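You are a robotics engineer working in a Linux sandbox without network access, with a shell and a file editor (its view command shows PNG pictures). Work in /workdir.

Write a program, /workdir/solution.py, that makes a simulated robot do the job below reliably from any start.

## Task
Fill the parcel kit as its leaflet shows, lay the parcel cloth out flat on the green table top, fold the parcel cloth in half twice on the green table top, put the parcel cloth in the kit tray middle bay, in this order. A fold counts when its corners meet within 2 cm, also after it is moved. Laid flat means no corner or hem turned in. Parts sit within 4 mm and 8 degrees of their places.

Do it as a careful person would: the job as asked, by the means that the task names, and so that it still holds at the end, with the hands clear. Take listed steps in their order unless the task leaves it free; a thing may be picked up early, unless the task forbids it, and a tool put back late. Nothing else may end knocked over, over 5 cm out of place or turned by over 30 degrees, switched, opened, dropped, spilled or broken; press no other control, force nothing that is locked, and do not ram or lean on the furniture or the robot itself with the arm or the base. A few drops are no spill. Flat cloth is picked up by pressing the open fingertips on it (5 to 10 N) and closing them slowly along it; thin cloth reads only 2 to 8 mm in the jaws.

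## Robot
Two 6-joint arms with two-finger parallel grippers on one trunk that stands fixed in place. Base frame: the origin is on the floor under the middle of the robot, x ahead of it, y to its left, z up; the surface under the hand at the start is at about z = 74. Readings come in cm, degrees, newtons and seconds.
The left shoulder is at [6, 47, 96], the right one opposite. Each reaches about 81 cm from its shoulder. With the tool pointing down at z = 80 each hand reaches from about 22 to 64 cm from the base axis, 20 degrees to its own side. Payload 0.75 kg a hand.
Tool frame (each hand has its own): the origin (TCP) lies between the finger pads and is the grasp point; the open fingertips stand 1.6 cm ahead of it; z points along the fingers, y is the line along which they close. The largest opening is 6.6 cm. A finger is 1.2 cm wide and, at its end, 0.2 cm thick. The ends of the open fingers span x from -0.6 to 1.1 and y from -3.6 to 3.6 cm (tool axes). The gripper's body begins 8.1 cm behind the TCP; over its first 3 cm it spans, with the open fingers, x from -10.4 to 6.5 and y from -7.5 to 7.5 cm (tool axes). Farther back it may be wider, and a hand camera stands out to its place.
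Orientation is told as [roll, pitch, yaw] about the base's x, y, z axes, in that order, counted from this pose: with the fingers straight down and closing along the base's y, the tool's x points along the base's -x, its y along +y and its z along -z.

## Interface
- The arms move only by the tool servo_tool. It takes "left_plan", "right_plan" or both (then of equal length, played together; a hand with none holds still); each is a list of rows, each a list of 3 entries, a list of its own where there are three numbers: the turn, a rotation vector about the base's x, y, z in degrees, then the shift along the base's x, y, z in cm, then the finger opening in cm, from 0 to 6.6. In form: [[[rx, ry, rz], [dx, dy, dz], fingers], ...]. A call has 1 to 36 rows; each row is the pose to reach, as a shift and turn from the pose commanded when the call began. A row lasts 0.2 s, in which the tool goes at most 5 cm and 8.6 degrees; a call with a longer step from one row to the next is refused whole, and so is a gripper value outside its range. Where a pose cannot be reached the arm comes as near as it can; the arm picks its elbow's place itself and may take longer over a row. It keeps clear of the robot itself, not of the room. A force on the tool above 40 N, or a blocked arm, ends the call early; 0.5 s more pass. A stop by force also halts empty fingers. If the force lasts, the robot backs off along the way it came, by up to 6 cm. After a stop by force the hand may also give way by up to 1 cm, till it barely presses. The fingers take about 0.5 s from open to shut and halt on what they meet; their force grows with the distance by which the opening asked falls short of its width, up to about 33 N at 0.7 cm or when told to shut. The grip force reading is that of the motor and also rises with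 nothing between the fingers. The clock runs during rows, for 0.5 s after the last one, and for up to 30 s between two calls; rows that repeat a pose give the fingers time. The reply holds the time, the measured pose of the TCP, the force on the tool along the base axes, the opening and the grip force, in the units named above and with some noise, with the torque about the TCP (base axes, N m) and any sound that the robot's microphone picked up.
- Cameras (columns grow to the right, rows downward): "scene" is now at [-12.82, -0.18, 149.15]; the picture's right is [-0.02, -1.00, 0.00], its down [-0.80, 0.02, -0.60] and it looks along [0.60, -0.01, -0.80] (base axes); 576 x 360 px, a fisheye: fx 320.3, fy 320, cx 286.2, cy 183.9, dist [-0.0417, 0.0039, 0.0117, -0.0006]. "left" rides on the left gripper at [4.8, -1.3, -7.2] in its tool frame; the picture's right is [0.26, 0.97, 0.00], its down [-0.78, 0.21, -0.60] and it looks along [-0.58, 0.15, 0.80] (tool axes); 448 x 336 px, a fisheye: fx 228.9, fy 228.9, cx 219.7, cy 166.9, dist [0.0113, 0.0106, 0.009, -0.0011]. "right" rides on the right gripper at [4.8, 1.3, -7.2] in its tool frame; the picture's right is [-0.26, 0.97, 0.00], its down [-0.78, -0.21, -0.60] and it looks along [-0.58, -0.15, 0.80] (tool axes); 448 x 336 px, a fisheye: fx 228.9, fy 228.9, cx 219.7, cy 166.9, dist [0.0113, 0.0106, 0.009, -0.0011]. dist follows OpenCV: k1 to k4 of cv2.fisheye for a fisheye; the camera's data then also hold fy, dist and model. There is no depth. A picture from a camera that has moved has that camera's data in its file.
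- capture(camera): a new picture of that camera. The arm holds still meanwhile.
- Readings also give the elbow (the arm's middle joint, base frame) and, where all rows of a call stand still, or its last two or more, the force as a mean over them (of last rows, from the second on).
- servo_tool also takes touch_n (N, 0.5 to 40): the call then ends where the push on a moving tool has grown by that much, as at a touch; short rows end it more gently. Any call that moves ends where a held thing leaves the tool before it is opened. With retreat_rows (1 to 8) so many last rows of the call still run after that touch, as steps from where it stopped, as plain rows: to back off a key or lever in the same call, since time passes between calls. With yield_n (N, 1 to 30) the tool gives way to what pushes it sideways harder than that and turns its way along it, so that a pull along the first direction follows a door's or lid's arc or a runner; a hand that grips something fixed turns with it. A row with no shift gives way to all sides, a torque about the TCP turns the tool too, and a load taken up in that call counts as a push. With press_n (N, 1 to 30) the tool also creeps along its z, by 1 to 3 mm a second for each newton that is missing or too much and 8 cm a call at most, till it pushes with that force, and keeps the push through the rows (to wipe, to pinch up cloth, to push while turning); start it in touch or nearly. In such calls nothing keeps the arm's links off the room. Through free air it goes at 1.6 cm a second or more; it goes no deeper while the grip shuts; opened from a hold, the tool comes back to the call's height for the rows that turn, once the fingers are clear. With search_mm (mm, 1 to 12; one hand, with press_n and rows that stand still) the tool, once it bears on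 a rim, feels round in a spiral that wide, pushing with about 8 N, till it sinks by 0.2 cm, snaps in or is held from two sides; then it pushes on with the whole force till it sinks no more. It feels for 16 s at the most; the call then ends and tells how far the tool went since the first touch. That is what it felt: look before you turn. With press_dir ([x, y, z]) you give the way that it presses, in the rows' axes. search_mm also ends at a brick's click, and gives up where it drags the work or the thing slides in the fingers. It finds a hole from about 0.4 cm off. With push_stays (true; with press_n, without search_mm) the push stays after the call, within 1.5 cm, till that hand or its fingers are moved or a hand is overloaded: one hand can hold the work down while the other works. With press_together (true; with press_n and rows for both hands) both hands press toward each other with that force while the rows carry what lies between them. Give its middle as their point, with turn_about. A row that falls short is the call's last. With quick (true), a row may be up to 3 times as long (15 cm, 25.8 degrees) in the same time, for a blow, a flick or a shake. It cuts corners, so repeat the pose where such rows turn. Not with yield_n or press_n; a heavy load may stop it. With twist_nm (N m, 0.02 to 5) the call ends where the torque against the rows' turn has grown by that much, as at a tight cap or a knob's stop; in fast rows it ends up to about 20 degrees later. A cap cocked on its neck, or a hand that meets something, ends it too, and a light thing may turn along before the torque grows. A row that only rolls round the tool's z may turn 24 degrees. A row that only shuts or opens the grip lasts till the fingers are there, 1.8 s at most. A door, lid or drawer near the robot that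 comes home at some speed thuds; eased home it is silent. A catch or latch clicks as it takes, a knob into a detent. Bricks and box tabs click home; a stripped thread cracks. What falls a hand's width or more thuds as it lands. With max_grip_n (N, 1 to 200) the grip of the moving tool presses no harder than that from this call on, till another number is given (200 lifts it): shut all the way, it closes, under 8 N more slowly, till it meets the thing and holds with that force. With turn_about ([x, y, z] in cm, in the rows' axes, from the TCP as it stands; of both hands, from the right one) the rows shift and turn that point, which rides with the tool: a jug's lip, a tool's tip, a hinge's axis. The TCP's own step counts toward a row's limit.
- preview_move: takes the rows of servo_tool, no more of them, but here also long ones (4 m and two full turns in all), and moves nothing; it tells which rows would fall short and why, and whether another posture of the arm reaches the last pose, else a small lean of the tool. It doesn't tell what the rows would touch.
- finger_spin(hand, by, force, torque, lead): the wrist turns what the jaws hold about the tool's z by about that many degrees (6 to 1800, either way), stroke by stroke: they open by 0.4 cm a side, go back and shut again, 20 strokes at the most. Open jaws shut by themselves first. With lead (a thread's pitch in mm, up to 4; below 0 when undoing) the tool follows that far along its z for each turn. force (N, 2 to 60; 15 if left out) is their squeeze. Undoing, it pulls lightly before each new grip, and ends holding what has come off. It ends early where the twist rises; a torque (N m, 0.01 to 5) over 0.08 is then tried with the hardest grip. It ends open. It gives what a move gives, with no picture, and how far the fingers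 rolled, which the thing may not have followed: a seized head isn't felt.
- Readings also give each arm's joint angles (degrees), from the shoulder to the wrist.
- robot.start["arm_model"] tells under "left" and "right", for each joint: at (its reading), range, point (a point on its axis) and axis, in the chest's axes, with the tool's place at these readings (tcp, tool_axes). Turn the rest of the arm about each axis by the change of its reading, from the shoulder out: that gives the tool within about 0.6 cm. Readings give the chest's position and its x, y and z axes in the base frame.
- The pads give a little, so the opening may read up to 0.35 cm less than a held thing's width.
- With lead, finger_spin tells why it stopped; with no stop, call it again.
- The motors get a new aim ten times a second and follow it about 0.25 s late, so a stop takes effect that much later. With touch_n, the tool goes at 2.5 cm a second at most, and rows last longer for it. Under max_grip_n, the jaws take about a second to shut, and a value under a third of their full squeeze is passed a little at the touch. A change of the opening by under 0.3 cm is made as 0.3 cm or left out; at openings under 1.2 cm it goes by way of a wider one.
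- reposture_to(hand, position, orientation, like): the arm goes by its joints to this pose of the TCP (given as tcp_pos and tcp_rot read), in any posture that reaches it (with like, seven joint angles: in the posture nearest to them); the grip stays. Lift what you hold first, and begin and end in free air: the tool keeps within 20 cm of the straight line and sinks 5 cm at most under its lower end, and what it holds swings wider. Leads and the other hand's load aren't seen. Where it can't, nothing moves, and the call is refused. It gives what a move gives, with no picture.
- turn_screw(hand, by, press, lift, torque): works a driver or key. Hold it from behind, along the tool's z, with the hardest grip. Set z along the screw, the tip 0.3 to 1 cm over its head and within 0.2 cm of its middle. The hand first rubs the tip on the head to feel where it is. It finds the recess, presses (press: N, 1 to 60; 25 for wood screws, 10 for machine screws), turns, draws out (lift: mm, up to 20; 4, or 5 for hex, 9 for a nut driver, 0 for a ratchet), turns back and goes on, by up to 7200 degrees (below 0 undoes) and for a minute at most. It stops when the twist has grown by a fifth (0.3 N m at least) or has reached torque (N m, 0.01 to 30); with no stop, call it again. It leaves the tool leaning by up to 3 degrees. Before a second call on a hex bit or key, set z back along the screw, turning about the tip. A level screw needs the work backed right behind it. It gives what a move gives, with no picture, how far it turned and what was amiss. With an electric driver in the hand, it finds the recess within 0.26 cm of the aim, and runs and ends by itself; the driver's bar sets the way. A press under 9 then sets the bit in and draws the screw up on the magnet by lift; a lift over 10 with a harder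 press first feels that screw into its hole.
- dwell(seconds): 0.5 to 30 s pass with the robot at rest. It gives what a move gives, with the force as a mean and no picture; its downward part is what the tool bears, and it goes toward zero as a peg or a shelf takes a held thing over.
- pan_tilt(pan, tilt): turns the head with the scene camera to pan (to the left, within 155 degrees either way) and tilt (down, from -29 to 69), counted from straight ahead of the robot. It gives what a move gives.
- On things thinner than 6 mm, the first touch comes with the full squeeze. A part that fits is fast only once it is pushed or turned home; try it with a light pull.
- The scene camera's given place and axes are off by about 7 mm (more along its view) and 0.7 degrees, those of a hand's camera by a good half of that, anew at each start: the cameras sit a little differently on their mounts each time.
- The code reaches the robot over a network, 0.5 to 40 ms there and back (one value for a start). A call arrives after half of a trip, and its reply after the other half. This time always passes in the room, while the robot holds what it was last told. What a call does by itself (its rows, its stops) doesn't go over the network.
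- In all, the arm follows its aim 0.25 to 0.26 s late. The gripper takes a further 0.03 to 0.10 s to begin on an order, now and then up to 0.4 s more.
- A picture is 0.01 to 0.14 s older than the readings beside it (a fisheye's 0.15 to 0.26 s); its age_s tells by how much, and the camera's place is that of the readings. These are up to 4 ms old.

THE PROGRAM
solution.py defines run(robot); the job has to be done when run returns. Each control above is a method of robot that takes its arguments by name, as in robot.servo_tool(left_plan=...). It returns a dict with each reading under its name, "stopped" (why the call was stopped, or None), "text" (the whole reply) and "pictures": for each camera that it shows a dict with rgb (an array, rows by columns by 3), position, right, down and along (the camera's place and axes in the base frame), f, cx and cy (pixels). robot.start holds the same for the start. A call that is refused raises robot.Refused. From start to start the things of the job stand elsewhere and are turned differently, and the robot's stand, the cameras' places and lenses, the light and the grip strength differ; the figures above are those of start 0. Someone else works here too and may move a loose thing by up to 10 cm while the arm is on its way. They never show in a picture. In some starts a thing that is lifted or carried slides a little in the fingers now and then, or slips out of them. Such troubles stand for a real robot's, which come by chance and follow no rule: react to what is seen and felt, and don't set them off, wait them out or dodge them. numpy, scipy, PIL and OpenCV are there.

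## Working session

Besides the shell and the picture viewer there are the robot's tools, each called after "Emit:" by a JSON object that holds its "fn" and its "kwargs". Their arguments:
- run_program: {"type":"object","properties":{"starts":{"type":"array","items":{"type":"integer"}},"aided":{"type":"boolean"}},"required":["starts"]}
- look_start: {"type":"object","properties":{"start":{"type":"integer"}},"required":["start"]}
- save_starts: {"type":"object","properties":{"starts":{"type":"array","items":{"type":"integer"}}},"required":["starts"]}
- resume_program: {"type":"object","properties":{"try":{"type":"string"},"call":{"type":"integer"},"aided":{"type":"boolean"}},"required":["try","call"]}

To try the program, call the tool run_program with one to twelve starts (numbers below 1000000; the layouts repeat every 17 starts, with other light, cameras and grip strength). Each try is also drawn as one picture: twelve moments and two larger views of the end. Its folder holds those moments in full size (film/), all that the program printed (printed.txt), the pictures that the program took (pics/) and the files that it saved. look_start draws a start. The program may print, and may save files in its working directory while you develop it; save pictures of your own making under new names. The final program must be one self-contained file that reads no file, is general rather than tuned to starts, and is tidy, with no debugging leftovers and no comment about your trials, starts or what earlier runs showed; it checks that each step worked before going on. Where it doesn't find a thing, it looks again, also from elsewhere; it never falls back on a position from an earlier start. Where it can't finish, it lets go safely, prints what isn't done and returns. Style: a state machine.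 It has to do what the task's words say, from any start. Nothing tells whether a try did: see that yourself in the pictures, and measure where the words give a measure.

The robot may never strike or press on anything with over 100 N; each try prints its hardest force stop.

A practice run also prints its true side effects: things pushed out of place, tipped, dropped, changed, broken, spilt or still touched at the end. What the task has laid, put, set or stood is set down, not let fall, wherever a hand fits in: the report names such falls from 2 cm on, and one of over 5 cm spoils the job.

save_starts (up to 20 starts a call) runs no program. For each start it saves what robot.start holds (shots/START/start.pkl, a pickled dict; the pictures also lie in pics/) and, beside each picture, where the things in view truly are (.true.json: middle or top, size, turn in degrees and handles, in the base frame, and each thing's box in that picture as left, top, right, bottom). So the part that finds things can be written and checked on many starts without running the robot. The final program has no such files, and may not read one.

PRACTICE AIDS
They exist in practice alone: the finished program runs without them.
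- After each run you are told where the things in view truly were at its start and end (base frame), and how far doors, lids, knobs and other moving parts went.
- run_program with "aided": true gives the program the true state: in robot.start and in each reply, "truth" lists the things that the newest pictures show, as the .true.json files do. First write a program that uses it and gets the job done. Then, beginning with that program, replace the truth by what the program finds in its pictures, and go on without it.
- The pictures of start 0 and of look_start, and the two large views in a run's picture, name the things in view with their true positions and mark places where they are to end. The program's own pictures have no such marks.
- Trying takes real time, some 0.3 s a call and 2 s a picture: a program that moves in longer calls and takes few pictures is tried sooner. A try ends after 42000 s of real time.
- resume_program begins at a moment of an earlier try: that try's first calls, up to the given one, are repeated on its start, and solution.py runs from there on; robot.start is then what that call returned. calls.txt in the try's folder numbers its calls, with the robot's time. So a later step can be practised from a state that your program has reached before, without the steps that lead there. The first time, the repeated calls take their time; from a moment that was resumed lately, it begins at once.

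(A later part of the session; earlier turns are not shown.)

```bash
cd /workdir && cat src/a_base.py
```

```text
"""Fills the parcel kit, then lays out, folds and stows the parcel cloth.

The job is a state machine (see Job.STATES). Lengths are cm, angles degrees,
poses 4 x 4 matrices in the base frame.
"""
import copy
import itertools
import sys; sys.path.insert(0, '/workdir/dev'); import dbg; from dbg import log, snap, keep  # DBG

import cv2
import numpy as np
from scipy.optimize import least_squares

TABLE = 74.0
X, Y, Z = np.eye(3)
DOWN = np.diag([-1.0, 1.0, -1.0])
OPEN = 6.6
TIP = 1.6
PAD = np.array([0.25, 0.0, TIP])
VERBOSE = False  # DBG


class Retry(Exception):
    """A step did not work; its state may be entered again."""


# ---------------------------------------------------------------- geometry

def rot(vector):
    return cv2.Rodrigues(np.radians(np.asarray(vector, float)))[0]


def rotvec(R):
    axis = np.array([R[2, 1] - R[1, 2], R[0, 2] - R[2, 0], R[1, 0] - R[0, 1]]) / 2
    sine, cosine = np.linalg.norm(axis), (np.trace(R) - 1) / 2
    if sine < 1e-6 and cosine < 0:
        return np.degrees(cv2.Rodrigues(np.ascontiguousarray(R))[0].ravel())
    return axis / max(sine, 1e-12) * np.degrees(np.arctan2(sine, cosine))


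def turn(axis, angle):
    """Rotation matrices about base axis 0, 1 or 2, for an angle or an array of angles."""
    a = np.radians(angle)
    i, j = (axis + 1) % 3, (axis + 2) % 3
    R = np.zeros(np.shape(a) + (3, 3))
    R[..., axis, axis] = 1
    R[..., i, i] = R[..., j, j] = np.cos(a)
    R[..., j, i] = np.sin(a)
    R[..., i, j] = -np.sin(a)
    return R


def pose(p=(0, 0, 0), R=np.eye(3)):
    p = np.asarray(p, float)
    T = np.zeros(np.broadcast_shapes(p.shape[:-1], R.shape[:-2]) + (4, 4))
    T[..., :3, :3], T[..., :3, 3], T[..., 3, 3] = R, p, 1
    return T


def inv(T):
    return np.linalg.inv(T)


def pos(T):
    return T[..., :3, 3]


def apply(T, points):
    return np.asarray(points) @ np.swapaxes(T[..., :3, :3], -1, -2) + (
        pos(T) if T.ndim == 2 else pos(T)[..., None, :])


def shifted(T, by):
    return pose(pos(T) + by, T[..., :3, :3])


def norm(v):
    return np.linalg.norm(v, axis=-1)


def unit(v):
    return v / (norm(v)[..., None] + 1e-12)


def heading(v):
    return np.degrees(np.arctan2(v[..., 1], v[..., 0]))


def wrap(angle, period=360):
    return (angle + period / 2) % period - period / 2


def on_table(xy, height=0.0):
    xy = np.asarray(xy, float)[..., :2]
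    return np.concatenate([xy, np.broadcast_to(TABLE + height, xy.shape[:-1])[..., None]], -1)


def tool(yaw, pitch=0.0, roll=0.0):
    """Tool orientation; a positive pitch raises the hand camera's side."""
    return turn(2, yaw) @ turn(1, pitch) @ turn(0, roll) @ DOWN


def swing(a, b):
    """The shortest rotation that takes direction a to direction b."""
    axis = np.cross(a, b)
    return rot(unit(axis) * np.degrees(np.arctan2(norm(axis), a @ b)))


def mesh(*axes):
    return np.stack(np.meshgrid(*axes, indexing="ij"), -1).reshape(-1, len(axes))


def around(centre, radius, step):
    span = np.arange(-round(radius / step), round(radius / step) + 1) * step
    offsets = mesh(span, span)
    return np.asarray(centre)[:2] + offsets[norm(offsets) <= radius + 1e-6]


# ---------------------------------------------------------------- one arm

def finger_points(opening, depths):
    """Corners and mid-sides of both wedge-shaped fingers at these tool z."""
    points = []
    for z in depths:
        back = TIP - z
        low, high = max(-0.6 - 0.33 * back, -3.0), min(1.1 + 0.35 * back, 3.5)
        thick = min(0.2 + 0.42 * back, 3.8)
        points.append(mesh(np.linspace(low, high, 3 + int(back / 2)), opening / 2 + np.array([0, thick]), [z]))
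    one = np.vstack(points)
    return one, one * [1, -1, 1]


def lowest_tip(poses, opening=0.0):
    return apply(poses, mesh((-0.6, 1.1), (-opening / 2, opening / 2), [TIP]))[..., 2].min(-1)


def backed(poses, distance):
    return poses @ pose(-distance * Z)


class Arm:
    """Kinematics, shape, calibration and servo state of one arm."""

    BODY = np.array([[x, y, -9.2, 2.4] for x in (-1.3, 1.3) for y in (-5.6, -2.8, 0, 2.8, 5.6)]
                    + [[-8.6, 0, -11.3, 3.0], [-5.0, 0, -12.0, 1.8], [5.2, 0, -7.9, 2.0]]
                    + [[0, 0, z, 4.0] for z in (-13.5, -17.0, -20.5)])

    def __init__(self, name, start):
        model = start["arm_model"][name]
        points, at = np.array(model["point"]), np.array(model["at"])
        self.name = name
        self.sign = np.sign(model["axis"][0][2])
        self.shoulder = points[1] + start["chest position"]
        upper = points[3] - points[1]
        self.lengths = norm(np.array([upper, points[5] - points[3], model["tcp"] - points[5]]))
        outward = upper @ turn(2, self.sign * at[0])[:, 0]
        self.crank = np.degrees(np.arctan2(outward, upper[2])) - at[1]
        self.low, self.high = np.array(model["range"])[[0, 1, 3, 4, 5, 6]].T + [[6], [-6]]
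        self.low[[0, 2, 3, 4]], self.high[[0, 2, 3]] = (-100, 21, -110, 14), (110, 160, 110)
        self.offsets = np.zeros(6)
        self.read(start)
        mount = inv(self.fk(self.q)) @ camera_pose(start["pictures"][name])
        self.mount = pose((4.83, 1.28 * np.sign(mount[1, 3]), -7.25), mount[:3, :3])
        self.command = pose(np.array(start[name + "_tcp_pos"]) + 0.9 * Z, DOWN)
        self.grip = OPEN
        self.load = self.held = self.taken = self.sight = None
        self.leads = np.zeros(6)
        # Per joint: friction's dead band, sag per N m of weight, and what else it trails by just here.
        self.trail = np.array([[0.23, 0.43, 0.43, 0.14, 0.11, 0.38], [0, 0.14, 0.15, 0.9, 0.9, 0], [0] * 6])
        self.doubt = np.diag(np.r_[[0.3] * 6, 0.25 * self.trail[0], [0, 0.04, 0.04, 0.4, 0.4, 0.4], [0.1] * 6] ** 2)
        self.park = pose([24, 58 * np.sign(self.shoulder[1]), 106], tool(20 * np.sign(self.shoulder[1])))

    def read(self, reply):
        roll, pitch, yaw = reply[self.name + "_tcp_rot"]
        self.q = self.ik(pose(reply[self.name + "_tcp_pos"], tool(yaw, pitch, roll)))[0]
        self.width = reply[self.name + "_gripper_width"]
        self.force = np.array(reply[self.name + "_contact_force"])

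    @property
    def joints(self):
        return self.q + self.offsets

    @property
    def tcp(self):
        return self.fk(self.joints)

    def chain(self, q):
        """Elbow, wrist and tool pose."""
        yaw = turn(2, self.sign * q[..., 0])
        elbow = self.shoulder + self.lengths[0] * (yaw @ turn(1, q[..., 1] + self.crank))[..., 2]
        forearm = yaw @ turn(1, q[..., 1] + q[..., 2])
        wrist = elbow + self.lengths[1] * forearm[..., 2]
        R = forearm @ turn(2, self.sign * q[..., 3]) @ turn(1, q[..., 4]) @ turn(2, self.sign * q[..., 5])
        return elbow, wrist, pose(wrist + self.lengths[2] * R[..., 2], R)

    def fk(self, q):
        return self.chain(q)[2]

    def ik(self, T):
        """Joint angles, and how many degrees they keep from their limits (below 0: out of reach)."""
        upper, fore, hand = self.lengths
        wrist = pos(T) - hand * T[..., :3, 2] - self.shoulder
        cosine = (norm(wrist) ** 2 - upper ** 2 - fore ** 2) / (2 * upper * fore)
        bend = np.arccos(np.clip(cosine, -1, 1))
        lean = (np.arctan2(norm(wrist[..., :2]), wrist[..., 2])
                - np.arctan2(fore * np.sin(bend), upper + fore * np.cos(bend)))
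        yaw, lean, bend = heading(wrist), np.degrees(lean), np.degrees(bend)
        M = np.swapaxes(turn(2, yaw) @ turn(1, lean + bend), -1, -2) @ T[..., :3, :3]
        q = np.stack([self.sign * yaw, lean - self.crank, bend + self.crank,
                      self.sign * heading(M[..., :, 2]),
                      np.degrees(np.arccos(np.clip(M[..., 2, 2], -1, 1))),
                      self.sign * np.degrees(np.arctan2(M[..., 2, 1], -M[..., 2, 0]))], -1)
        return q, np.minimum(q - self.low, self.high - q).min(-1)

    def balls(self, T, opening):
        """Centres and radii of balls that cover the arm with its tool at T."""
        fingers = np.vstack(finger_points(opening, (TIP, 0.7, -0.3, -1.5, -3.0, -4.5, -6.0)))
        elbow, wrist, _ = self.chain(self.ik(T)[0])
        share = np.linspace(0, 1, 7)[:, None]
        links = [a[..., None, :] * (1 - share) + b[..., None, :] * share
                 for a, b in ((wrist, elbow), (elbow, (elbow + self.shoulder) / 2))]
        centres = np.concatenate([apply(T, np.vstack([fingers, self.BODY[:, :3]]))] + links, -2)
        return centres, np.r_[np.zeros(len(fingers)), self.BODY[:, 3], [4.0] * 14]

    def hand(self, T):
        """The balls that cover the open hand alone."""
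        centres, radii = self.balls(T, OPEN)
        return centres[:-14], radii[:-14]

    def line(self, A, B, step=3.0):
        """Joint angles along the straight way from A to B, with gentle ends."""
        spin = rotvec(B[:3, :3] @ A[:3, :3].T)
        shares = eased(max(norm(pos(B) - pos(A)) / step, norm(spin) / min(6.5, 4 * step)))
        return self.ik(np.array([pose(pos(A) + s * (pos(B) - pos(A)), rot(s * spin) @ A[:3, :3]) for s in shares]))[0]

    def sweep(self, a, b):
        """Joint angles along the straight way from joint angles a to b."""
        T = self.fk(np.linspace(a, b, 13))
        spins = [norm(rotvec(R)) for R in T[1:, :3, :3] @ T[:-1, :3, :3].swapaxes(1, 2)]
        rows = 12 * max(norm(np.diff(pos(T), axis=0)).max() / 3.8, max(spins) / 6.5)
        return a + eased(rows)[:, None] * (b - a)

    def weight(self, q):
        """The torque of the arm's weight on each joint."""
        elbow, wrist, T = self.chain(q)
        yaw = turn(2, self.sign * q[..., 0])
        forearm = yaw @ turn(1, q[..., 1] + q[..., 2])
        masses = (((self.shoulder + elbow) / 2, 0.8), ((elbow + wrist) / 2, 0.73), (wrist, 0.12),
                  (apply(T, [[-0.5, 0, -11]])[..., 0, :], 0.75))
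        joints = ((yaw[..., 1], self.shoulder, 0), (yaw[..., 1], elbow, 1), (self.sign * forearm[..., 2], wrist, 3),
                  ((forearm @ turn(2, self.sign * q[..., 3]))[..., 1], wrist, 3), (self.sign * T[..., :3, 2], wrist, 3))
        torques = [sum(-0.0981 * mass * np.cross(axis, centre - point)[..., 2] for centre, mass in masses[first:])
                   for axis, point, first in joints]
        return np.stack([0 * torques[0]] + torques, -1)

    def pressing(self, q, force):
        """The joint angles to aim at so that the tool, held up at q, presses straight down."""
        levers = np.degrees(self.fk(q + 0.01 * np.eye(6))[:, 2, 3] - self.fk(q)[2, 3])
        return q - force * levers * self.trail[1]

    def commands(self, path):
        """The poses to command for a path, leading each joint by what it trails."""
        moves = np.diff(np.vstack([self.joints, path]), axis=0)
        leads = np.sign(moves) * (np.abs(moves) > 0.012)
        for k in range(1, len(path)):
            if not moves[k].any():
                leads[k] = leads[k - 1]
        if np.abs(moves).sum(0).max() < 1:
            leads *= np.where(leads * self.leads < 0, 0.65, 1)
        self.leads = leads[-1]
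        share = np.exp(-np.abs(moves).sum(0).max() / 40)
        kept = np.r_[np.ones(18), [share] * 6]
        self.trail[2] *= share
        self.doubt = self.doubt * np.outer(kept, kept) + (1 - share ** 2) * np.diag(
            np.r_[np.zeros(6), 0.15 * self.trail[0], np.zeros(6), [0.11] * 6] ** 2)
        band, sag, rest = self.trail
        return self.fk(path - self.offsets + leads * band - sag * self.weight(path) - rest)

    def learn(self, moved):
        """Updates the supposed command and the trailing from where a free move came to rest."""
        q = self.ik(self.command)[0]
        slopes = [(self.ik(nudged(self.command, 0.01 * e))[0] - q) / 0.01 for e in np.eye(6)]
        factors = np.array([-np.sign(self.leads), self.weight(self.joints), np.ones(6)])
        H = np.hstack([np.array(slopes).T] + [np.diag(f) for f in factors])
        noise = np.diag(np.where((self.leads * moved > 0.03) & (np.abs(self.leads) == 1), 0.05, 1.5 * self.trail[0]) ** 2)
        miss = self.q - q - (factors * self.trail).sum(0)
        spread = H @ self.doubt @ H.T + noise
        log('learn', self.name, miss, 'band', self.trail[0], 'sag', self.trail[1], 'F', self.force) if VERBOSE else 0  # DBG
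        if miss @ inv(spread) @ miss > 60:
            log('learn: outlier', self.name, miss)  # DBG
            self.command = self.fk(q + miss)
            self.distrust()
            return
        gain = self.doubt @ H.T @ inv(spread)
        self.command = nudged(self.command, gain[:6] @ miss)
        self.trail += (gain[6:] @ miss).reshape(3, 6)
        self.trail[0] = np.clip(self.trail[0], 0.02, 1.0)
        self.doubt += np.diag([1e-5] * 6 + [1e-4] * 6 + [0] * 6 + [3e-4] * 6) - gain @ H @ self.doubt

    def resync(self):
        """After a stop the command is only known to be near the reading."""
        self.command = self.fk(self.q - self.trail[1] * self.weight(self.joints))
        self.distrust()

    def distrust(self):
        self.doubt[:6], self.doubt[:, :6] = 0, 0
        self.doubt[:6, :6] = np.diag([1.5] * 3 + [0.8] * 3) ** 2


def nudged(T, by):
    return pose(pos(T) + by[3:], T[:3, :3] @ rot(by[:3]))


def eased(rows):
    """Shares of a way that takes so many rows at full speed, slower at both ends."""
    steps = np.r_[0.45, np.ones(int(np.ceil(max(rows - 1.2, 0)))), 0.55, 0.2]
    return np.cumsum(steps) / steps.sum()


def camera_pose(picture):
    u, _, v = np.linalg.svd(np.array([picture["right"], picture["down"], picture["along"]], float).T)
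    return pose(picture["position"], u @ v)
```

```bash
cd /workdir && cat src/d_rig.py src/z_job.py
```

```text
# ---------------------------------------------------------------- the robot in its room

class Thing:
    """Something on the table or in a hand; T is None while its place is not known."""

    def __init__(self, shape, T=None):
        self.shape, self.T, self.placed = shape, T, False
        self.handled = 0

    def distance(self, points):
        return self.shape.distance(apply(inv(self.T), points))

    @property
    def middle(self):
        return apply(self.T, self.shape.length / 2 * Z) if isinstance(self.shape, Part) else pos(self.T)

    @property
    def top(self):
        return TABLE + (27 if self.shape is LEAFLET else 10)

    @property
    def standing(self):
        return self.T[2, 2] > 0.9


class Rig:
    """Moves the arms clear of what is known to stand about, and takes pictures."""

    def __init__(self, robot):
        self.robot = robot
        self.arms = self.left, self.right = [Arm(name, robot.start) for name in ("left", "right")]
        self.things = []
        self.calibration = self.reference = None

    def other(self, arm):
        return self.left if arm is self.right else self.right

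    def call(self, name, **arguments):
        try:
            reply = getattr(self.robot, name)(**arguments)
        except self.robot.Refused as refusal:
            raise Retry(f"{name} was refused: {refusal}")
        dbg.STATE['n'] += 1; dbg.STATE['t'] = reply.get('time', dbg.STATE['t']); dbg.STATE['truth'] = reply.get('truth') or dbg.STATE.get('truth')  # DBG
        if name == 'servo_tool' and reply['text'].split('time:')[0].strip(): log('TEXT', reply.get('stopped'), reply['text'].split('time:')[0][:300])  # DBG
        if "left_tcp_pos" in reply:
            for arm in self.arms:
                arm.read(reply)
                if reply.get("stopped"):
                    arm.resync()
        return reply

    # ------------------------------------------------------------ moving

    def follow(self, paths, free=True, **options):
        """Plays joint paths together; free says that nothing is meant to be touched."""
        count = max(len(path) for path in paths.values()) + 1
        paths = {arm: np.vstack([path] + [path[-1]] * (count - len(path))) for arm, path in paths.items()}
        plans = {arm: arm.commands(path) for arm, path in paths.items()}
        starts, done = {arm: arm.joints for arm in paths}, 0
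        while done < count:
            rows = {arm: self.rows(arm, poses[done:done + 36]) for arm, poses in plans.items()}
            length = min(len(r) for r in rows.values())
            reply = self.call("servo_tool", **{arm.name + "_plan": r[:length] for arm, r in rows.items()}, **options)
            if reply["stopped"]:
                return reply["stopped"]
            for arm, r in rows.items():
                spin, shift, _ = r[length - 1]
                arm.command = pose(pos(arm.command) + shift, rot(spin) @ arm.command[:3, :3])
            done += length
            if any(norm(pos(arm.command) - pos(arm.fk(arm.q))) > 5 for arm in paths):
                for arm in paths:
                    arm.resync()
                return "the arm fell short"
        for arm, path in paths.items():
            if free:
                arm.learn(path[-1] - (path[-4] if count > 3 else starts[arm]))
        return None

    @staticmethod
    def rows(arm, poses):
        """Servo rows to as many of these poses as one call can take."""
        rows, last = [], np.zeros(6)
        for T in poses:
            row = np.r_[rotvec(T[:3, :3] @ arm.command[:3, :3].T), pos(T) - pos(arm.command)]
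            excess = max(norm(row[:3] - last[:3]) / 8.4, norm(row[3:] - last[3:]) / 4.9)
            if excess > 1 and rows:
                break
            last = row / max(excess, 1)
            rows.append([last[:3].tolist(), last[3:].tolist(), float(arm.grip)])
        return rows

    def must(self, paths, **options):
        stopped = self.follow(paths, **options)
        if stopped:
            raise Retry(f"a move was stopped: {stopped}")

    def slide(self, arm, *poses, step=3.0, **options):
        """Moves the tool straight through these poses."""
        self.must({arm: self.way(arm, poses, step)}, **options)

    @staticmethod
    def way(arm, poses, step):
        path = np.vstack([arm.line(A, B, step) for A, B in zip([arm.tcp, *poses], poses)])
        if np.abs(np.diff(np.vstack([arm.joints, path]), axis=0)).max() > 40:
            raise Retry(f"the {arm.name} arm cannot go that way")
        return path

    def glide(self, stops, step=2.0, **options):
        """Moves the tools in step with each other, each straight through its list of poses."""
        stops = {arm: [arm.tcp, *poses] for arm, poses in stops.items()}
        legs = {arm: [(A, pos(B) - pos(A), rotvec(B[:3, :3] @ A[:3, :3].T)) for A, B in zip(poses, poses[1:])]
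                for arm, poses in stops.items()}
        rows = np.max([[max(norm(shift) / step, norm(spin) / 6, 1e-3) for _, shift, spin in own]
                       for own in legs.values()], 0)
        ends = np.r_[0, np.cumsum(rows)]
        moments = np.interp(eased(ends[-1]) * ends[-1], ends, np.arange(len(ends)))
        paths = {}
        for arm, own in legs.items():
            index = np.minimum(moments.astype(int), len(own) - 1)
            poses = [pose(pos(own[k][0]) + s * own[k][1], rot(s * own[k][2]) @ own[k][0][:3, :3])
                     for k, s in zip(index, moments - index)]
            paths[arm] = arm.ik(np.array(poses))[0]
            if np.abs(np.diff(np.vstack([arm.joints, paths[arm]]), axis=0)).max() > 40:
                raise Retry(f"the {arm.name} arm cannot go that way")
        self.must(paths, **options)

    def settle(self, arm, T, point=(0, 0, 0), within=0.06):
        """Corrects the last bit, until this point of the tool is over its place at T."""
        for _ in range(4):
            miss = apply(arm.tcp, point) - apply(T, point)
            log('settle', miss) if VERBOSE else 0  # DBG
            if norm(miss * (1, 1, 0.3)) < within:
                return
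            self.must({arm: arm.ik(T)[0][None]})

    def fingers(self, openings, force=200, step=OPEN):
        """Opens or shuts the fingers by so many cm a row; tells whether nothing stopped them."""
        for attempt in range(3):
            count = int(np.ceil(max(abs(opening - arm.width) for arm, opening in openings.items()) / step))
            plans = {}
            for arm, opening in openings.items():
                arm.grip = float(np.clip(opening, 0, OPEN))
                widths = np.r_[np.linspace(min(arm.width, OPEN), arm.grip, count + 1)[1:], arm.grip].clip(0)
                plans[arm.name + "_plan"] = [[[0, 0, 0], [0, 0, 0], width] for width in widths.tolist()]
            if not self.call("servo_tool", max_grip_n=force, **plans)["stopped"]:
                return attempt == 0
        raise Retry("the fingers keep being stopped")

    # ------------------------------------------------------------ keeping clear

    def clearance(self, arm, poses, opening=None, ignore=(), alone=False, loaded=False):
        """For each tool pose, the arm's least distance from the things, the stand and the other arm."""
        centres, radii = arm.balls(poses, max(arm.width, arm.grip) if opening is None else opening)
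        allowance = 2.0 * (radii == 0)
        if loaded and arm.load:
            skin = arm.load.shape.skin
            centres = np.concatenate([centres, apply(poses @ arm.held, skin)], -2)
            radii, allowance = (np.r_[values, np.zeros(len(skin))] for values in (radii, allowance))
        above = (centres[..., 2] - radii - TABLE + allowance).min(-1)
        gaps = box_distance(centres - np.mean(STAND, 0), (STAND[1] - STAND[0]) / 2)
        carried = [a.load for a in self.arms]
        for thing in self.things:
            if thing.T is not None and thing not in ignore and thing not in carried:
                near = centres[..., 2] - radii < thing.top + 4
                gaps[near] = np.minimum(gaps[near], thing.distance(centres[near]))
        least = np.minimum((gaps - radii).min(-1), above)
        other = self.other(arm)
        if not alone and norm(pos(other.tcp) - pos(other.park)) > 8:
            least = np.minimum(least, apart((centres, radii), other.balls(other.tcp, other.width)))
        return least

    def effort(self, arm, poses, starts, opening, ignore):
        """What it costs to bring the tool from starts to poses; infinite where it cannot."""
        (q, margin), (q_start, margin_start) = arm.ik(poses), arm.ik(starts)
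        margin = np.minimum(margin, margin_start)
        able = (margin > 1) & (np.abs(q - q_start).max(-1) < 60)
        gaps = np.full(len(poses), np.inf)
        for share in (0,) if starts is poses else (0, 0.25, 1):
            if able.any():
                ways = shifted(poses[able], share * (pos(starts) - pos(poses))[able])
                gaps[able] = np.minimum(gaps[able], self.clearance(arm, ways, opening, ignore, alone=True))
                able &= gaps > 0.05
        return np.where(able, 1.2 * np.maximum(0, 1.8 - gaps) ** 2 + np.maximum(0, 1 - margin / 10)
                        + np.abs(q[:, 5] - arm.joints[5]) / 250, np.inf)

    def route(self, arm, goal, ignore=()):
        """A joint path to the goal that keeps clear of everything."""
        here, end = arm.tcp, arm.ik(goal)[0]
        ends = self.clearance(arm, np.array([here, goal]), ignore=ignore, loaded=True)

        def ways():
            yield arm.sweep(arm.joints, end)
            middles = [None] + [arm.ik(pose(arm.shoulder + turn(2, yaw) @ (out, 0, up), tool(yaw)))[0]
                                for out, up in ((28, 8), (22, 14)) for yaw in
                                heading(pos(np.array([here, goal])) - arm.shoulder)]
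            for middle, height in itertools.product(middles, (89, 94, 99, 104, 110)):
                A, B = (shifted(T, max(0, height - T[2, 3]) * Z) for T in (here, goal))
                stops, margins = arm.ik(np.array([A, B]))
                if margins.min() > -2:
                    stops = stops if middle is None else [stops[0], middle, stops[1]]
                    yield np.vstack([arm.line(here, A)] * int(A[2, 3] > here[2, 3])
                                    + [arm.sweep(a, b) for a, b in zip(stops, stops[1:])]
                                    + [arm.line(B, goal)] * int(B[2, 3] > goal[2, 3]))

        best = (-np.inf, None)
        for path in ways():
            fine = np.vstack([path, (path + np.vstack([arm.joints, path[:-1]])) / 2])
            poses = arm.fk(fine)
            wanted = np.minimum(3.0, np.min([gap + 0.12 * norm(pos(poses) - pos(T))
                                             for gap, T in zip(ends, (here, goal))], 0))
            spare = (self.clearance(arm, poses, ignore=ignore, loaded=True) - wanted).min()
            if spare > -0.3:
                return path
            best = max(best, (spare, path), key=lambda entry: entry[0])
        log('route: tight', best[0], ends, here, goal)  # DBG
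        if best[0] < -1.5:
            raise Retry(f"no free way for the {arm.name} arm")
        return best[1]

    def go(self, arm, goal, ignore=()):
        self.must({arm: self.route(arm, goal, ignore)})

    def go_all(self, goals):
        """Moves the arms to their goals, together where their ways keep apart."""
        if len(goals) == 2:
            try:
                paths = {arm: self.route(arm, goal) for arm, goal in goals.items()}
            except Retry:
                paths = None
            if paths:
                rows = np.arange(max(map(len, paths.values())))
                balls = [arm.balls(arm.fk(path[np.minimum(rows, len(path) - 1)]), OPEN) for arm, path in paths.items()]
                if apart(*balls).min() > 3:
                    return self.must(paths)
        for arm in sorted(goals, key=lambda a: -self.clearance(a, goals[a][None])[0]):
            self.go(arm, goals[arm])

    def rise(self, arm):
        """Lifts the tool out from among the things."""
        T = arm.tcp
        if T[2, 3] < 88:
            way = unit(Z - T[:3, 2]) * (90 - T[2, 3])
            self.follow({arm: self.way(arm, [shifted(T, way)], 2.0)})

    def park(self, *arms):
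        self.go_all({arm: arm.park for arm in arms if norm(pos(arm.tcp) - pos(arm.park)) > 3})

    # ------------------------------------------------------------ looking

    def picture(self, arm=None):
        """A view from this arm's camera, or from the head."""
        name = arm.name if arm else "scene"
        picture = self.call("capture", camera=name)["pictures"][name]
        if arm:
            view = View(picture, arm.tcp @ arm.mount, self.reference)
            view.arm, view.q = arm, arm.q
            view.hide_fingers(arm.tcp, arm.width)
            if arm.width > OPEN - 0.2:
                arm.sight = copy.copy(view)
                view.hidden = view.hidden.copy()
        else:
            self.calibration = self.calibration or Calibration(self.arms, camera_pose(picture))
            view = View(picture, self.calibration.scene, self.reference)
            self.reference = view.reference
        for seen in self.arms:
            if seen is not arm:
                centres, radii = seen.balls(seen.tcp, seen.width)
                view.hide_balls(centres, np.maximum(radii, 0.5))
        return view

    def viewpoint(self, arm, target, distance, yaws=range(-165, 181, 15), pitches=(15, 0, 30, -15, -30, -45),
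                  rolls=(0,), points=None):
        """A tool pose from which the camera has the target, and most of the points, in the free part of its picture."""
        angles = mesh(yaws, pitches, rolls)
        R = tool(*angles.T)
        poses = pose(target - R @ (distance * unit(np.array([-0.25, 0, 1])) + pos(arm.mount)), R)
        q, margin = arm.ik(poses)
        cost = (np.abs(q - arm.joints).max(1) / 90 + np.abs(angles[:, 1] - pitches[0]) / 30
                + 100 * (margin < 3) + 100 * (self.clearance(arm, poses, loaded=True) < 3))
        for k in np.flatnonzero(cost < 100) if points is not None else ():
            arm.sight.frame = poses[k] @ arm.mount
            cost[k] += 20 * (1 - arm.sight.sees(points).mean())
        return poses[cost.argmin()] if cost.min() < 100 else None


def apart(one, two):
    """The least gap between two sets of balls."""
    (a, ra), (b, rb) = one, two
    square = (a * a).sum(-1)[..., None] + (b * b).sum(-1)[..., None, :] - 2 * a @ np.swapaxes(b, -1, -2)
    return (np.sqrt(np.maximum(square, 0)) - ra[:, None] - rb).min((-1, -2))


# ---------------------------------------------------------------- the job

class Job:
    """The state machine. Each state gives the name of the next one."""

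    PATIENCE = 14

    def __init__(self, robot):
        self.rig = Rig(robot)
        self.finder = Finder(self.rig)
        self.kit = Kit(self.rig, self.finder)
        self.cloth = Cloth(self.rig, self.finder)
        self.calibrated = False
        self.views = []

    @property
    def carrier(self):
        return next((arm for arm in self.rig.arms[::-1] if arm.load), None)

    @property
    def progress(self):
        return sum(slot.thing is not None for slot in self.kit.slots)

    def wake(self):
        rig = self.rig
        rig.call("pan_tilt", pan=-3, tilt=52)
        rig.must({arm: arm.line(arm.tcp, pose(pos(arm.tcp) * (0, 1, 0) + (28, 0, 106), DOWN)) for arm in rig.arms})
        rig.park(*rig.arms)
        return "calibrate"

    def calibrate(self):
        self.finder.overview()
        snap('scene', self.finder.scene)  # DBG
        self.views = self.finder.calibrate()
        self.calibrated = True
        return "survey"

    def survey(self):
        self.finder.look_around(self.views)
        for t in self.finder.parts: log(t.shape.name, t.T, dbg.truth(t) if t.T is not None else '')  # DBG
        self.views = []
        return "take"

    def take(self):
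        return self.kit.take() if self.kit.slot else "inspect"

    def pass_on(self):
        self.kit.pass_block()
        return "seat"

    def set_down(self):
        self.kit.set_down(self.carrier)
        return "take"

    def seat(self):
        self.kit.seat()
        return "take"

    def inspect(self):
        return self.cloth.inspect()

    def spread(self):
        return self.cloth.spread()

    def fetch(self):
        return self.cloth.fetch()

    def fold(self):
        return self.cloth.fold()

    def stow(self):
        return self.cloth.stow()

    def regain(self):
        """Lays down whatever of the cloth the hands still hold."""
        self.cloth.put_down()
        return "inspect"

    def recover(self):
        """Frees the hands, looks at everything anew, and goes back to the step that is due."""
        rig, finder, kit = self.rig, self.finder, self.kit
        for arm in rig.arms[::-1]:
            if arm.load and not holds(arm, arm.load.shape):
                if rig.other(arm).load is None:
                    arm.load.T = arm.tcp @ arm.held
                    finder.lose(arm.load)
                arm.load = None
        if rig.left.load and rig.right.load:
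            kit.let_go(rig.left, OPEN, 8)
        for arm in rig.arms:
            if not arm.load and arm.grip < 1:
                rig.fingers({arm: OPEN})
            rig.rise(arm)
        if not self.calibrated:
            rig.park(*rig.arms)
            return "calibrate"
        if not self.carrier:
            kit.check_slot()
        rig.park(*rig.arms)
        tray = finder.tray.T
        finder.refresh(finder.overview())
        snap('recover', finder.scene)  # DBG
        if not self.carrier:
            finder.look_around([finder.scene], (False, True), finder.trace)
            return "take"
        moved = norm(pos(finder.tray.T) - pos(tray)) > 1
        return "seat" if moved and self.carrier is rig.right and self.carrier.load.standing else "set down"

    def finish(self):
        self.rig.park(*self.rig.arms)
        return "done"

    STATES = {"wake": wake, "calibrate": calibrate, "survey": survey, "take": take, "pass on": pass_on,
              "set down": set_down, "seat": seat, "recover": recover, "inspect": inspect, "spread": spread,
              "fetch": fetch, "fold": fold, "stow": stow, "regain": regain, "finish": finish}

    def run(self, state="wake"):
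        idle = 0
        while state != "done" and idle < self.PATIENCE:
            dbg.mark(self, state, globals())  # DBG
            progress = self.progress
            try:
                state = self.STATES[state](self)
            except Retry as problem:
                print(f"{state}: {problem}")
                log('RETRY', problem)  # DBG
                state = "recover" if self.kit.slot else "regain"
            idle = 0 if self.progress > progress else idle + 1


def run(robot):
    if (again := dbg.resumed(robot, globals())): return again[0].run(again[1])  # DBG
    Job(robot).run()
```

```bash
cd /workdir && cat src/g_cloth.py src/e_outline.py
```

```text
# ---------------------------------------------------------------- handling cloth

LEANS = np.array([np.zeros(3)] + [angle * axis for angle in (12, 24, 36, 48) for axis in ring(12)])


def trailing(end, away, length, drag, slack=0.0):
    """Stops that lay hanging cloth down so that it trails from end in the direction away.

    Its tail is first dragged a little; the slack is piled up halfway along.
    """
    shares, piled = np.array([[1.0, 1.0, 0.75, 0.5, 0.5, 0.25, 0.1, 0.0], [1, 1, 1, 1, 0, 0, 0, 0]])[..., None]
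    length -= slack
    stops = (end + ((length + drag) * shares - 0.09 * length * np.sin(np.pi * shares)) * away
             + (length * shares + slack * piled) * Z)
    stops[0] += 2.5 * Z
    return stops


def upright_yaw(T):
    return heading(swing(T[:3, 2], -Z) @ T[:3, 1]) - 90


class Grab:
    """Where a hand pinches cloth, the heading along which it closes, and the stops it is carried through.

    A stop is a place for the fingertips; spins are the hand's turns about the vertical there.
    """

    def __init__(self, point, closing, opening, stops=(), spins=0.0, slack=0):
        self.point, self.closing, self.opening, self.slack = on_table(point), closing, opening, slack
        self.stops, self.spins = stops, spins * np.ones(len(stops))


class Hands:
    """Pinches cloth with one hand or both, and carries it."""

    def __init__(self, rig, cloth):
        self.rig, self.cloth = rig, cloth

    @property
    def holding(self):
        return [arm for arm in self.rig.arms if arm.grip == 0 and not arm.load and arm.width > 0.07]

    # ------------------------------------------------------------ planning

    def stances(self, arm, point, yaw):
        """Poses and costs for holding the fingertips at a point."""
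        R = np.array([rot(lean) for lean in LEANS]) @ tool(yaw)
        poses = pose(point - R @ PAD, R)
        return poses, (norm(LEANS) / 30) ** 2 + self.rig.effort(arm, poses, poses, 1.5, [self.cloth])

    def pinches(self, arm, grab):
        """For each yaw at which the hand can pinch: that yaw, and the poses and costs."""
        pitches = np.arange(-48, 49, 8)
        for flip, off in mesh((-90, 90), np.arange(-grab.slack, grab.slack + 1, 15)):
            yaw = grab.closing + flip + off
            R = tool(yaw, pitches)
            poses = pose(grab.point - R @ PAD, R)
            poses[:, 2, 3] += TABLE - lowest_tip(poses)
            costs = (pitches / 28) ** 2 + (off / 25) ** 2 + self.rig.effort(
                arm, poses, shifted(poses, 5 * Z), grab.opening, [self.cloth])
            if np.isfinite(costs).any():
                yield yaw, poses, costs

    def ease(self, arm, grab):
        return min((costs.min() for _, _, costs in self.pinches(arm, grab)), default=np.inf)

    def courses(self, arm, grab):
        """For each yaw at which the hand can pinch: the poses and costs at the pinch and at each stop."""
        for yaw, poses, costs in self.pinches(arm, grab):
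            course = [(poses, costs)]
            for stop, spin in zip(grab.stops, grab.spins):
                if np.isfinite(course[-1][1]).any():
                    course.append(self.stances(arm, stop, yaw + spin))
            if np.isfinite(course[-1][1]).any():
                yield course

    def together(self, choices, before, opening=1.5):
        """The cheapest cost and poses, one of each hand's choices, that keep the hands apart."""
        ranked = []
        for arm, (poses, costs) in choices.items():
            if before:
                jumps = np.abs(arm.ik(poses)[0] - arm.ik(before[arm])[0]).max(1)
                costs = np.where(jumps < 150, costs + norm(poses[:, :3, 2] - before[arm][:3, 2]), np.inf)
            best = np.argsort(costs)[:min(20, np.isfinite(costs).sum())]
            centres, radii = arm.balls(poses[best], opening)
            ranked.append([(costs[k], poses[k], (own, radii)) for k, own in zip(best, centres)])
        for entries in sorted(itertools.product(*ranked), key=lambda entries: sum(e[0] for e in entries)):
            if len(entries) == 1 or apart(entries[0][2], entries[1][2]) > 2.0:
                return sum(e[0] for e in entries), {arm: e[1] for arm, e in zip(choices, entries)}
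        return np.inf, None

    def plan(self, grabs):
        """The cost, and the hands' poses at the pinch and at each stop."""
        def least(courses):
            return sum(costs.min() * (0.2 if k else 1) for course in courses for k, (_, costs) in enumerate(course))

        best = (np.inf, None)
        options = itertools.product(*(list(self.courses(arm, grab)) for arm, grab in grabs.items()))
        for courses in sorted(options, key=least)[:25]:
            total, plan = 0, []
            for choices in zip(*courses):
                if max(total, least(courses)) < best[0]:
                    cost, poses = self.together(dict(zip(grabs, choices)), plan and plan[-1],
                                                1.5 if plan else max(g.opening for g in grabs.values()))
                    total += cost * (0.2 if plan else 1)
                    plan.append(poses)
            if len(plan) == len(courses[0]) and total < best[0]:
                best = (total, plan)
        return best

    def onward(self, stops, spins=0.0):
        """The poses that take the hands on from where they are through these stops."""
        plan = [{arm: arm.tcp for arm in stops}]
        for spin, *points in zip(spins * np.ones(len(next(iter(stops.values())))), *stops.values()):
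            choices = {arm: self.stances(arm, point, upright_yaw(arm.tcp) + spin) for arm, point in zip(stops, points)}
            plan.append(self.together(choices, plan[-1])[1])
            if not plan[-1]:
                raise Retry("the hands cannot carry the cloth that way")
        return plan[1:]

    # ------------------------------------------------------------ moving

    def hover(self, grabs, poses):
        for arm, grab in grabs.items():
            arm.grip = grab.opening
        above = {arm: shifted(T, 5 * Z) for arm, T in poses.items()}
        goals = {arm: arm.park for arm in self.rig.arms if norm(pos(arm.tcp) - pos(arm.park)) > 3} | above
        crowded = len(above) == 2 and apart(*(arm.balls(T, OPEN) for arm, T in above.items())) < 7
        if crowded:
            middle = np.mean([pos(T) for T in above.values()], 0)
            goals = {arm: shifted(T, 1.5 * unit(pos(T) - middle) + 5 * unit(arm.shoulder - pos(T)) + 3 * Z)
                     for arm, T in above.items()}
        self.rig.go_all(goals)
        if crowded:
            self.rig.glide({arm: [T] for arm, T in above.items()})

    def press(self, poses, force):
        """Presses the fingertips down at these poses."""
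        def push(poses):
            self.rig.must({arm: np.array([arm.pressing(arm.ik(T)[0], share * force) for share in (0, 0.4, 0.8, 1)])
                           for arm, T in poses.items()}, free=False)

        push(poses)
        low = {arm: shifted(T, (arm.tcp[2, 3] - T[2, 3]) * Z) for arm, T in poses.items() if arm.tcp[2, 3] < T[2, 3] - 0.2}
        if low:
            push(low)
        log('pressed', [(pos(a.tcp) - pos(T), a.force, a.tcp[2, 1] * 57) for a, T in poses.items()])  # DBG

    def pinch(self, poses, force=8):
        """Presses the open fingers on the cloth and gathers a pleat between them."""
        self.rig.glide({arm: [shifted(T, 1.0 * Z)] for arm, T in poses.items()})
        self.rig.glide({arm: [shifted(T, 0.3 * Z)] for arm, T in poses.items()}, 0.6, free=False)
        self.press(poses, force)
        self.rig.fingers({arm: 0 for arm in poses}, step=0.55)
        log('shut', [(pos(a.tcp) - pos(T), a.force, a.width) for a, T in poses.items()])  # DBG

    def lift(self, arms, height):
        """Raises the fingertips to this height, whether or not the pleats stay in them."""
        for _ in range(2):
            paths = {arm: self.rig.way(arm, [shifted(arm.tcp, (TABLE + height - lowest_tip(arm.tcp)) * Z)], 0.9)
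                     for arm in arms}
            if not self.rig.follow(paths, free=False):
                break
        log('lifted', [a.width for a in arms])  # DBG

    def take(self, poses, opening, least=0.07):
        """Pinches until each hand holds cloth of at least this thickness."""
        for attempt in range(3):
            self.pinch(poses, 8 + 2 * attempt)
            self.lift(poses, 1.8)
            poses = {arm: T for arm, T in poses.items() if arm.width < (least if attempt < 2 else 0.07)}
            if not poses:
                return
            self.rig.fingers({arm: opening + 0.6 * (attempt + 1) for arm in poses})
        raise Retry("a pinch caught no cloth")

    def carry(self, plan, step=2.0):
        self.rig.glide({arm: [poses[arm] for poses in plan] for arm in plan[0]}, step, free=False)
        if len(self.holding) < len(plan[0]):
            raise Retry("the cloth has left the fingers")

    def stretch(self, poses):
        """Draws the hands apart along y until the cloth holds them back; tells how far apart they are then."""
        left, right = self.rig.arms
        for _ in range(22):
            poses = {left: shifted(poses[left], 0.8 * Y), right: shifted(poses[right], -0.8 * Y)}
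            self.carry([poses], 1.0)
            lag = (poses[left] - poses[right] - left.tcp + right.tcp)[1, 3]
            if lag > 0.6:
                break
        return norm(apply(left.tcp, PAD) - apply(right.tcp, PAD))

    def release(self, arms, opening, floor=None):
        """Lets go; on a floor, the opening fingers press on it and smooth their pleats out."""
        if floor:
            self.press({arm: shifted(arm.tcp, (floor - lowest_tip(arm.tcp)) * Z) for arm in arms}, 6)
        self.rig.fingers({arm: opening for arm in arms}, step=0.9)
        self.rig.glide({arm: [shifted(arm.tcp, 2 * Z), shifted(arm.tcp, 9 * Z)] for arm in arms}, 1.8)

# ---------------------------------------------------------------- seeing the cloth

LONG, SHORT = 41.5, 29.1


class Corner:
    """A tip of the cloth's outline, the heading into the cloth there, and how like a free corner it is."""

    def __init__(self, point, inward, score):
        self.point, self.inward, self.score = on_table(point), inward, score


class Outline:
    """What some views show of the cloth on the table."""

    STEP = 0.2

    def __init__(self, views, front):
        chart = self.chart = Chart((front + 0.3, -48), (front + 58, 40), self.STEP)
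        total, weights = 0, 1e-6
        for view in views:
            values, seen = chart.draw(view, view.covered(), TABLE + 0.15)
            weight = seen * (view.lens[0] / norm(on_table(chart.xy) - view.eye)) ** 2 * (4 - 3 * values)
            total, weights = total + weight * values, weights + weight
        self.values, self.seen = np.float32(total / weights), np.uint8(weights > 1e-3)
        self.mask = largest(cv2.morphologyEx(np.uint8(self.values > 0.5), cv2.MORPH_OPEN, np.ones((3, 3))), 3)
        self.area = self.mask.sum() * self.STEP ** 2
        if self.area < 25:
            raise Retry("the cloth is not in view")
        cells = cv2.findContours(np.uint8(self.mask), cv2.RETR_EXTERNAL, cv2.CHAIN_APPROX_NONE)[0][0][:, 0, ::-1]
        rim = chart.place(np.vstack([cells, cells[:1]]))
        arcs = np.r_[0, np.cumsum(norm(np.diff(rim, axis=0)))]
        rim = np.stack([np.interp(np.arange(0, arcs[-1], self.STEP), arcs, column) for column in rim.T], -1)
        self.rim = sum(np.roll(rim, k, 0) for k in (-1, 0, 1)) / 3
        self.sure = self.at(cv2.erode(self.seen, np.ones((5, 5)), borderValue=0), self.rim) > 0
        self.middle = on_table(chart.xy[self.mask].mean(0))

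    def at(self, image, points):
        return sample(image, self.chart.cell(points)[..., ::-1])

    def corners(self):
        """The tips of the outline, the likeliest corners first."""
        rim, count = self.rim, len(self.rim)
        sides, bows, straights, gaps = [], [], [], []
        for sense in (1, -1):
            arcs = rim[(np.arange(count)[:, None] + sense * np.arange(4, 50)) % count]
            side = unit(arcs[:, 12:17].mean(1) - arcs[:, :3].mean(1))
            across = side[:, ::-1] * (1, -1)
            offsets = np.abs(((arcs - arcs[:, :3].mean(1)[:, None]) * across[:, None]).sum(-1))
            sides.append(side)
            bows.append(offsets[:, :18].max(1))
            straights.append(np.cumprod(offsets < 0.3 + 0.015 * np.arange(46), 1).mean(1))
            gaps.append(((rim - arcs[:, :3].mean(1)) * across).sum(-1))
        angles = np.degrees(np.arccos(np.clip((sides[0] * sides[1]).sum(-1), -1, 1)))
        inward = unit(sides[0] + sides[1])
        scores = (np.exp(-0.5 * ((angles - 88) / 16) ** 2) / (1 + (np.hypot(*bows) / 0.45) ** 2)
                  / (1 + (np.hypot(*gaps) / 0.35) ** 2) * (0.3 + 0.7 * np.sqrt(straights[0] * straights[1])))
        scores = np.maximum(scores * (0.12 + 0.88 * self.sure), 0.04 * (1 - angles / 160))
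        scores *= self.at(np.uint8(self.mask), rim + 1.5 * inward) > 0
        corners = []
        while scores.max() > 0.005:
            k = scores.argmax()
            corners.append(Corner(rim[k] - 0.15 * inward[k], heading(inward[k]), scores[k]))
            scores[norm(rim - rim[k]) < 3] = 0
        return corners

    def border(self, a, b, shares, reach):
        """How far the border lies to the right of the line from a to b, at these shares of it; nan where unseen."""
        steps = np.linspace(-reach, reach, 81)
        points = (a + shares[:, None] * (b - a))[:, None] + steps[:, None] * np.cross(unit(b - a), Z)
        values = self.at(self.values, points)
        inside = np.minimum.accumulate(np.maximum.accumulate(values[:, ::-1], 1)[:, ::-1], 1)
        known = (self.at(self.seen, points) > 0).all(1) & (inside[:, 0] > 0.9) & (inside[:, -1] < 0.1)
        return np.where(known, reach * (2 * inside.mean(1) - 1), np.nan)

    def quad(self):
        """The corners, anticlockwise, at which the outline's four straight sides meet."""
        corners = on_table(cv2.boxPoints(cv2.minAreaRect(np.float32(self.rim))))
        corners = corners[np.argsort(heading(corners - corners.mean(0)))]
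        shares = np.linspace(0.12, 0.88, 30)
        for reach in (2.0, 0.8):
            lines = []
            for a, b in zip(corners, np.roll(corners, -1, 0)):
                ends = straight(shares, self.border(a, b, shares, reach))
                a, b = np.array([a, b]) + np.nan_to_num(ends)[:, None] * np.cross(unit(b - a), Z)
                lines.append(np.cross([*a[:2], 1], [*b[:2], 1]))
            meets = np.cross(np.roll(lines, 1, 0), lines)
            corners = on_table(meets[:, :2] / meets[:, 2:])
        return corners

    def fault(self, size, over, under, flat):
        """What keeps the outline from being a rectangle of this size, within these margins; None if nothing."""
        quad = self.quad()
        sides = norm(np.roll(quad, -1, 0) - quad)
        misses = sides - np.tile(size if sides[0] > sides[1] else size[::-1], 2)
        polygon = np.float32(quad[:, :2])
        depths = np.array([cv2.pointPolygonTest(polygon, point, True) for point in self.rim[self.sure].tolist()])
        clear = norm(self.rim[self.sure][:, None] - polygon).min(1) > 4
        sharp = [corner.point for corner in self.corners() if corner.score > 0.06]
        tips = [min((norm(point - corner) for point in sharp), default=np.inf) for corner in quad]
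        log('shape', sides, 'area', self.area / np.prod(size), 'depths', depths.min(), depths[clear].max(), 'tips', tips, 'sure', self.sure.mean())  # DBG
        if misses.max() > over or misses.min() < -under:
            return f"it measures {sides[::2].mean():.1f} by {sides[1::2].mean():.1f} cm"
        if max(-depths.min(), depths[clear].max()) > (1.3 if flat else 2.5):
            return "a side is not straight"
        if flat and max(tips) > 2.8:
            return "a corner is turned in"
        return None


def straight(shares, values):
    """The values at shares 0 and 1 of a straight line through the known values, outliers left aside."""
    known = np.isfinite(values)
    if known.sum() < 4:
        return np.full(2, np.nan)
    factors, values = np.stack([1 - shares, shares], -1)[known], values[known]
    ends = np.full(2, np.median(values))
    for scale in (0.6, 0.3, 0.2, 0.2):
        weights = 1 / (1 + ((values - factors @ ends) / scale) ** 2)
        ends = np.linalg.solve(factors.T * weights @ factors + 0.02 * np.array([[1, -1], [-1, 1]]), factors.T @ (weights * values))
    return ends
```

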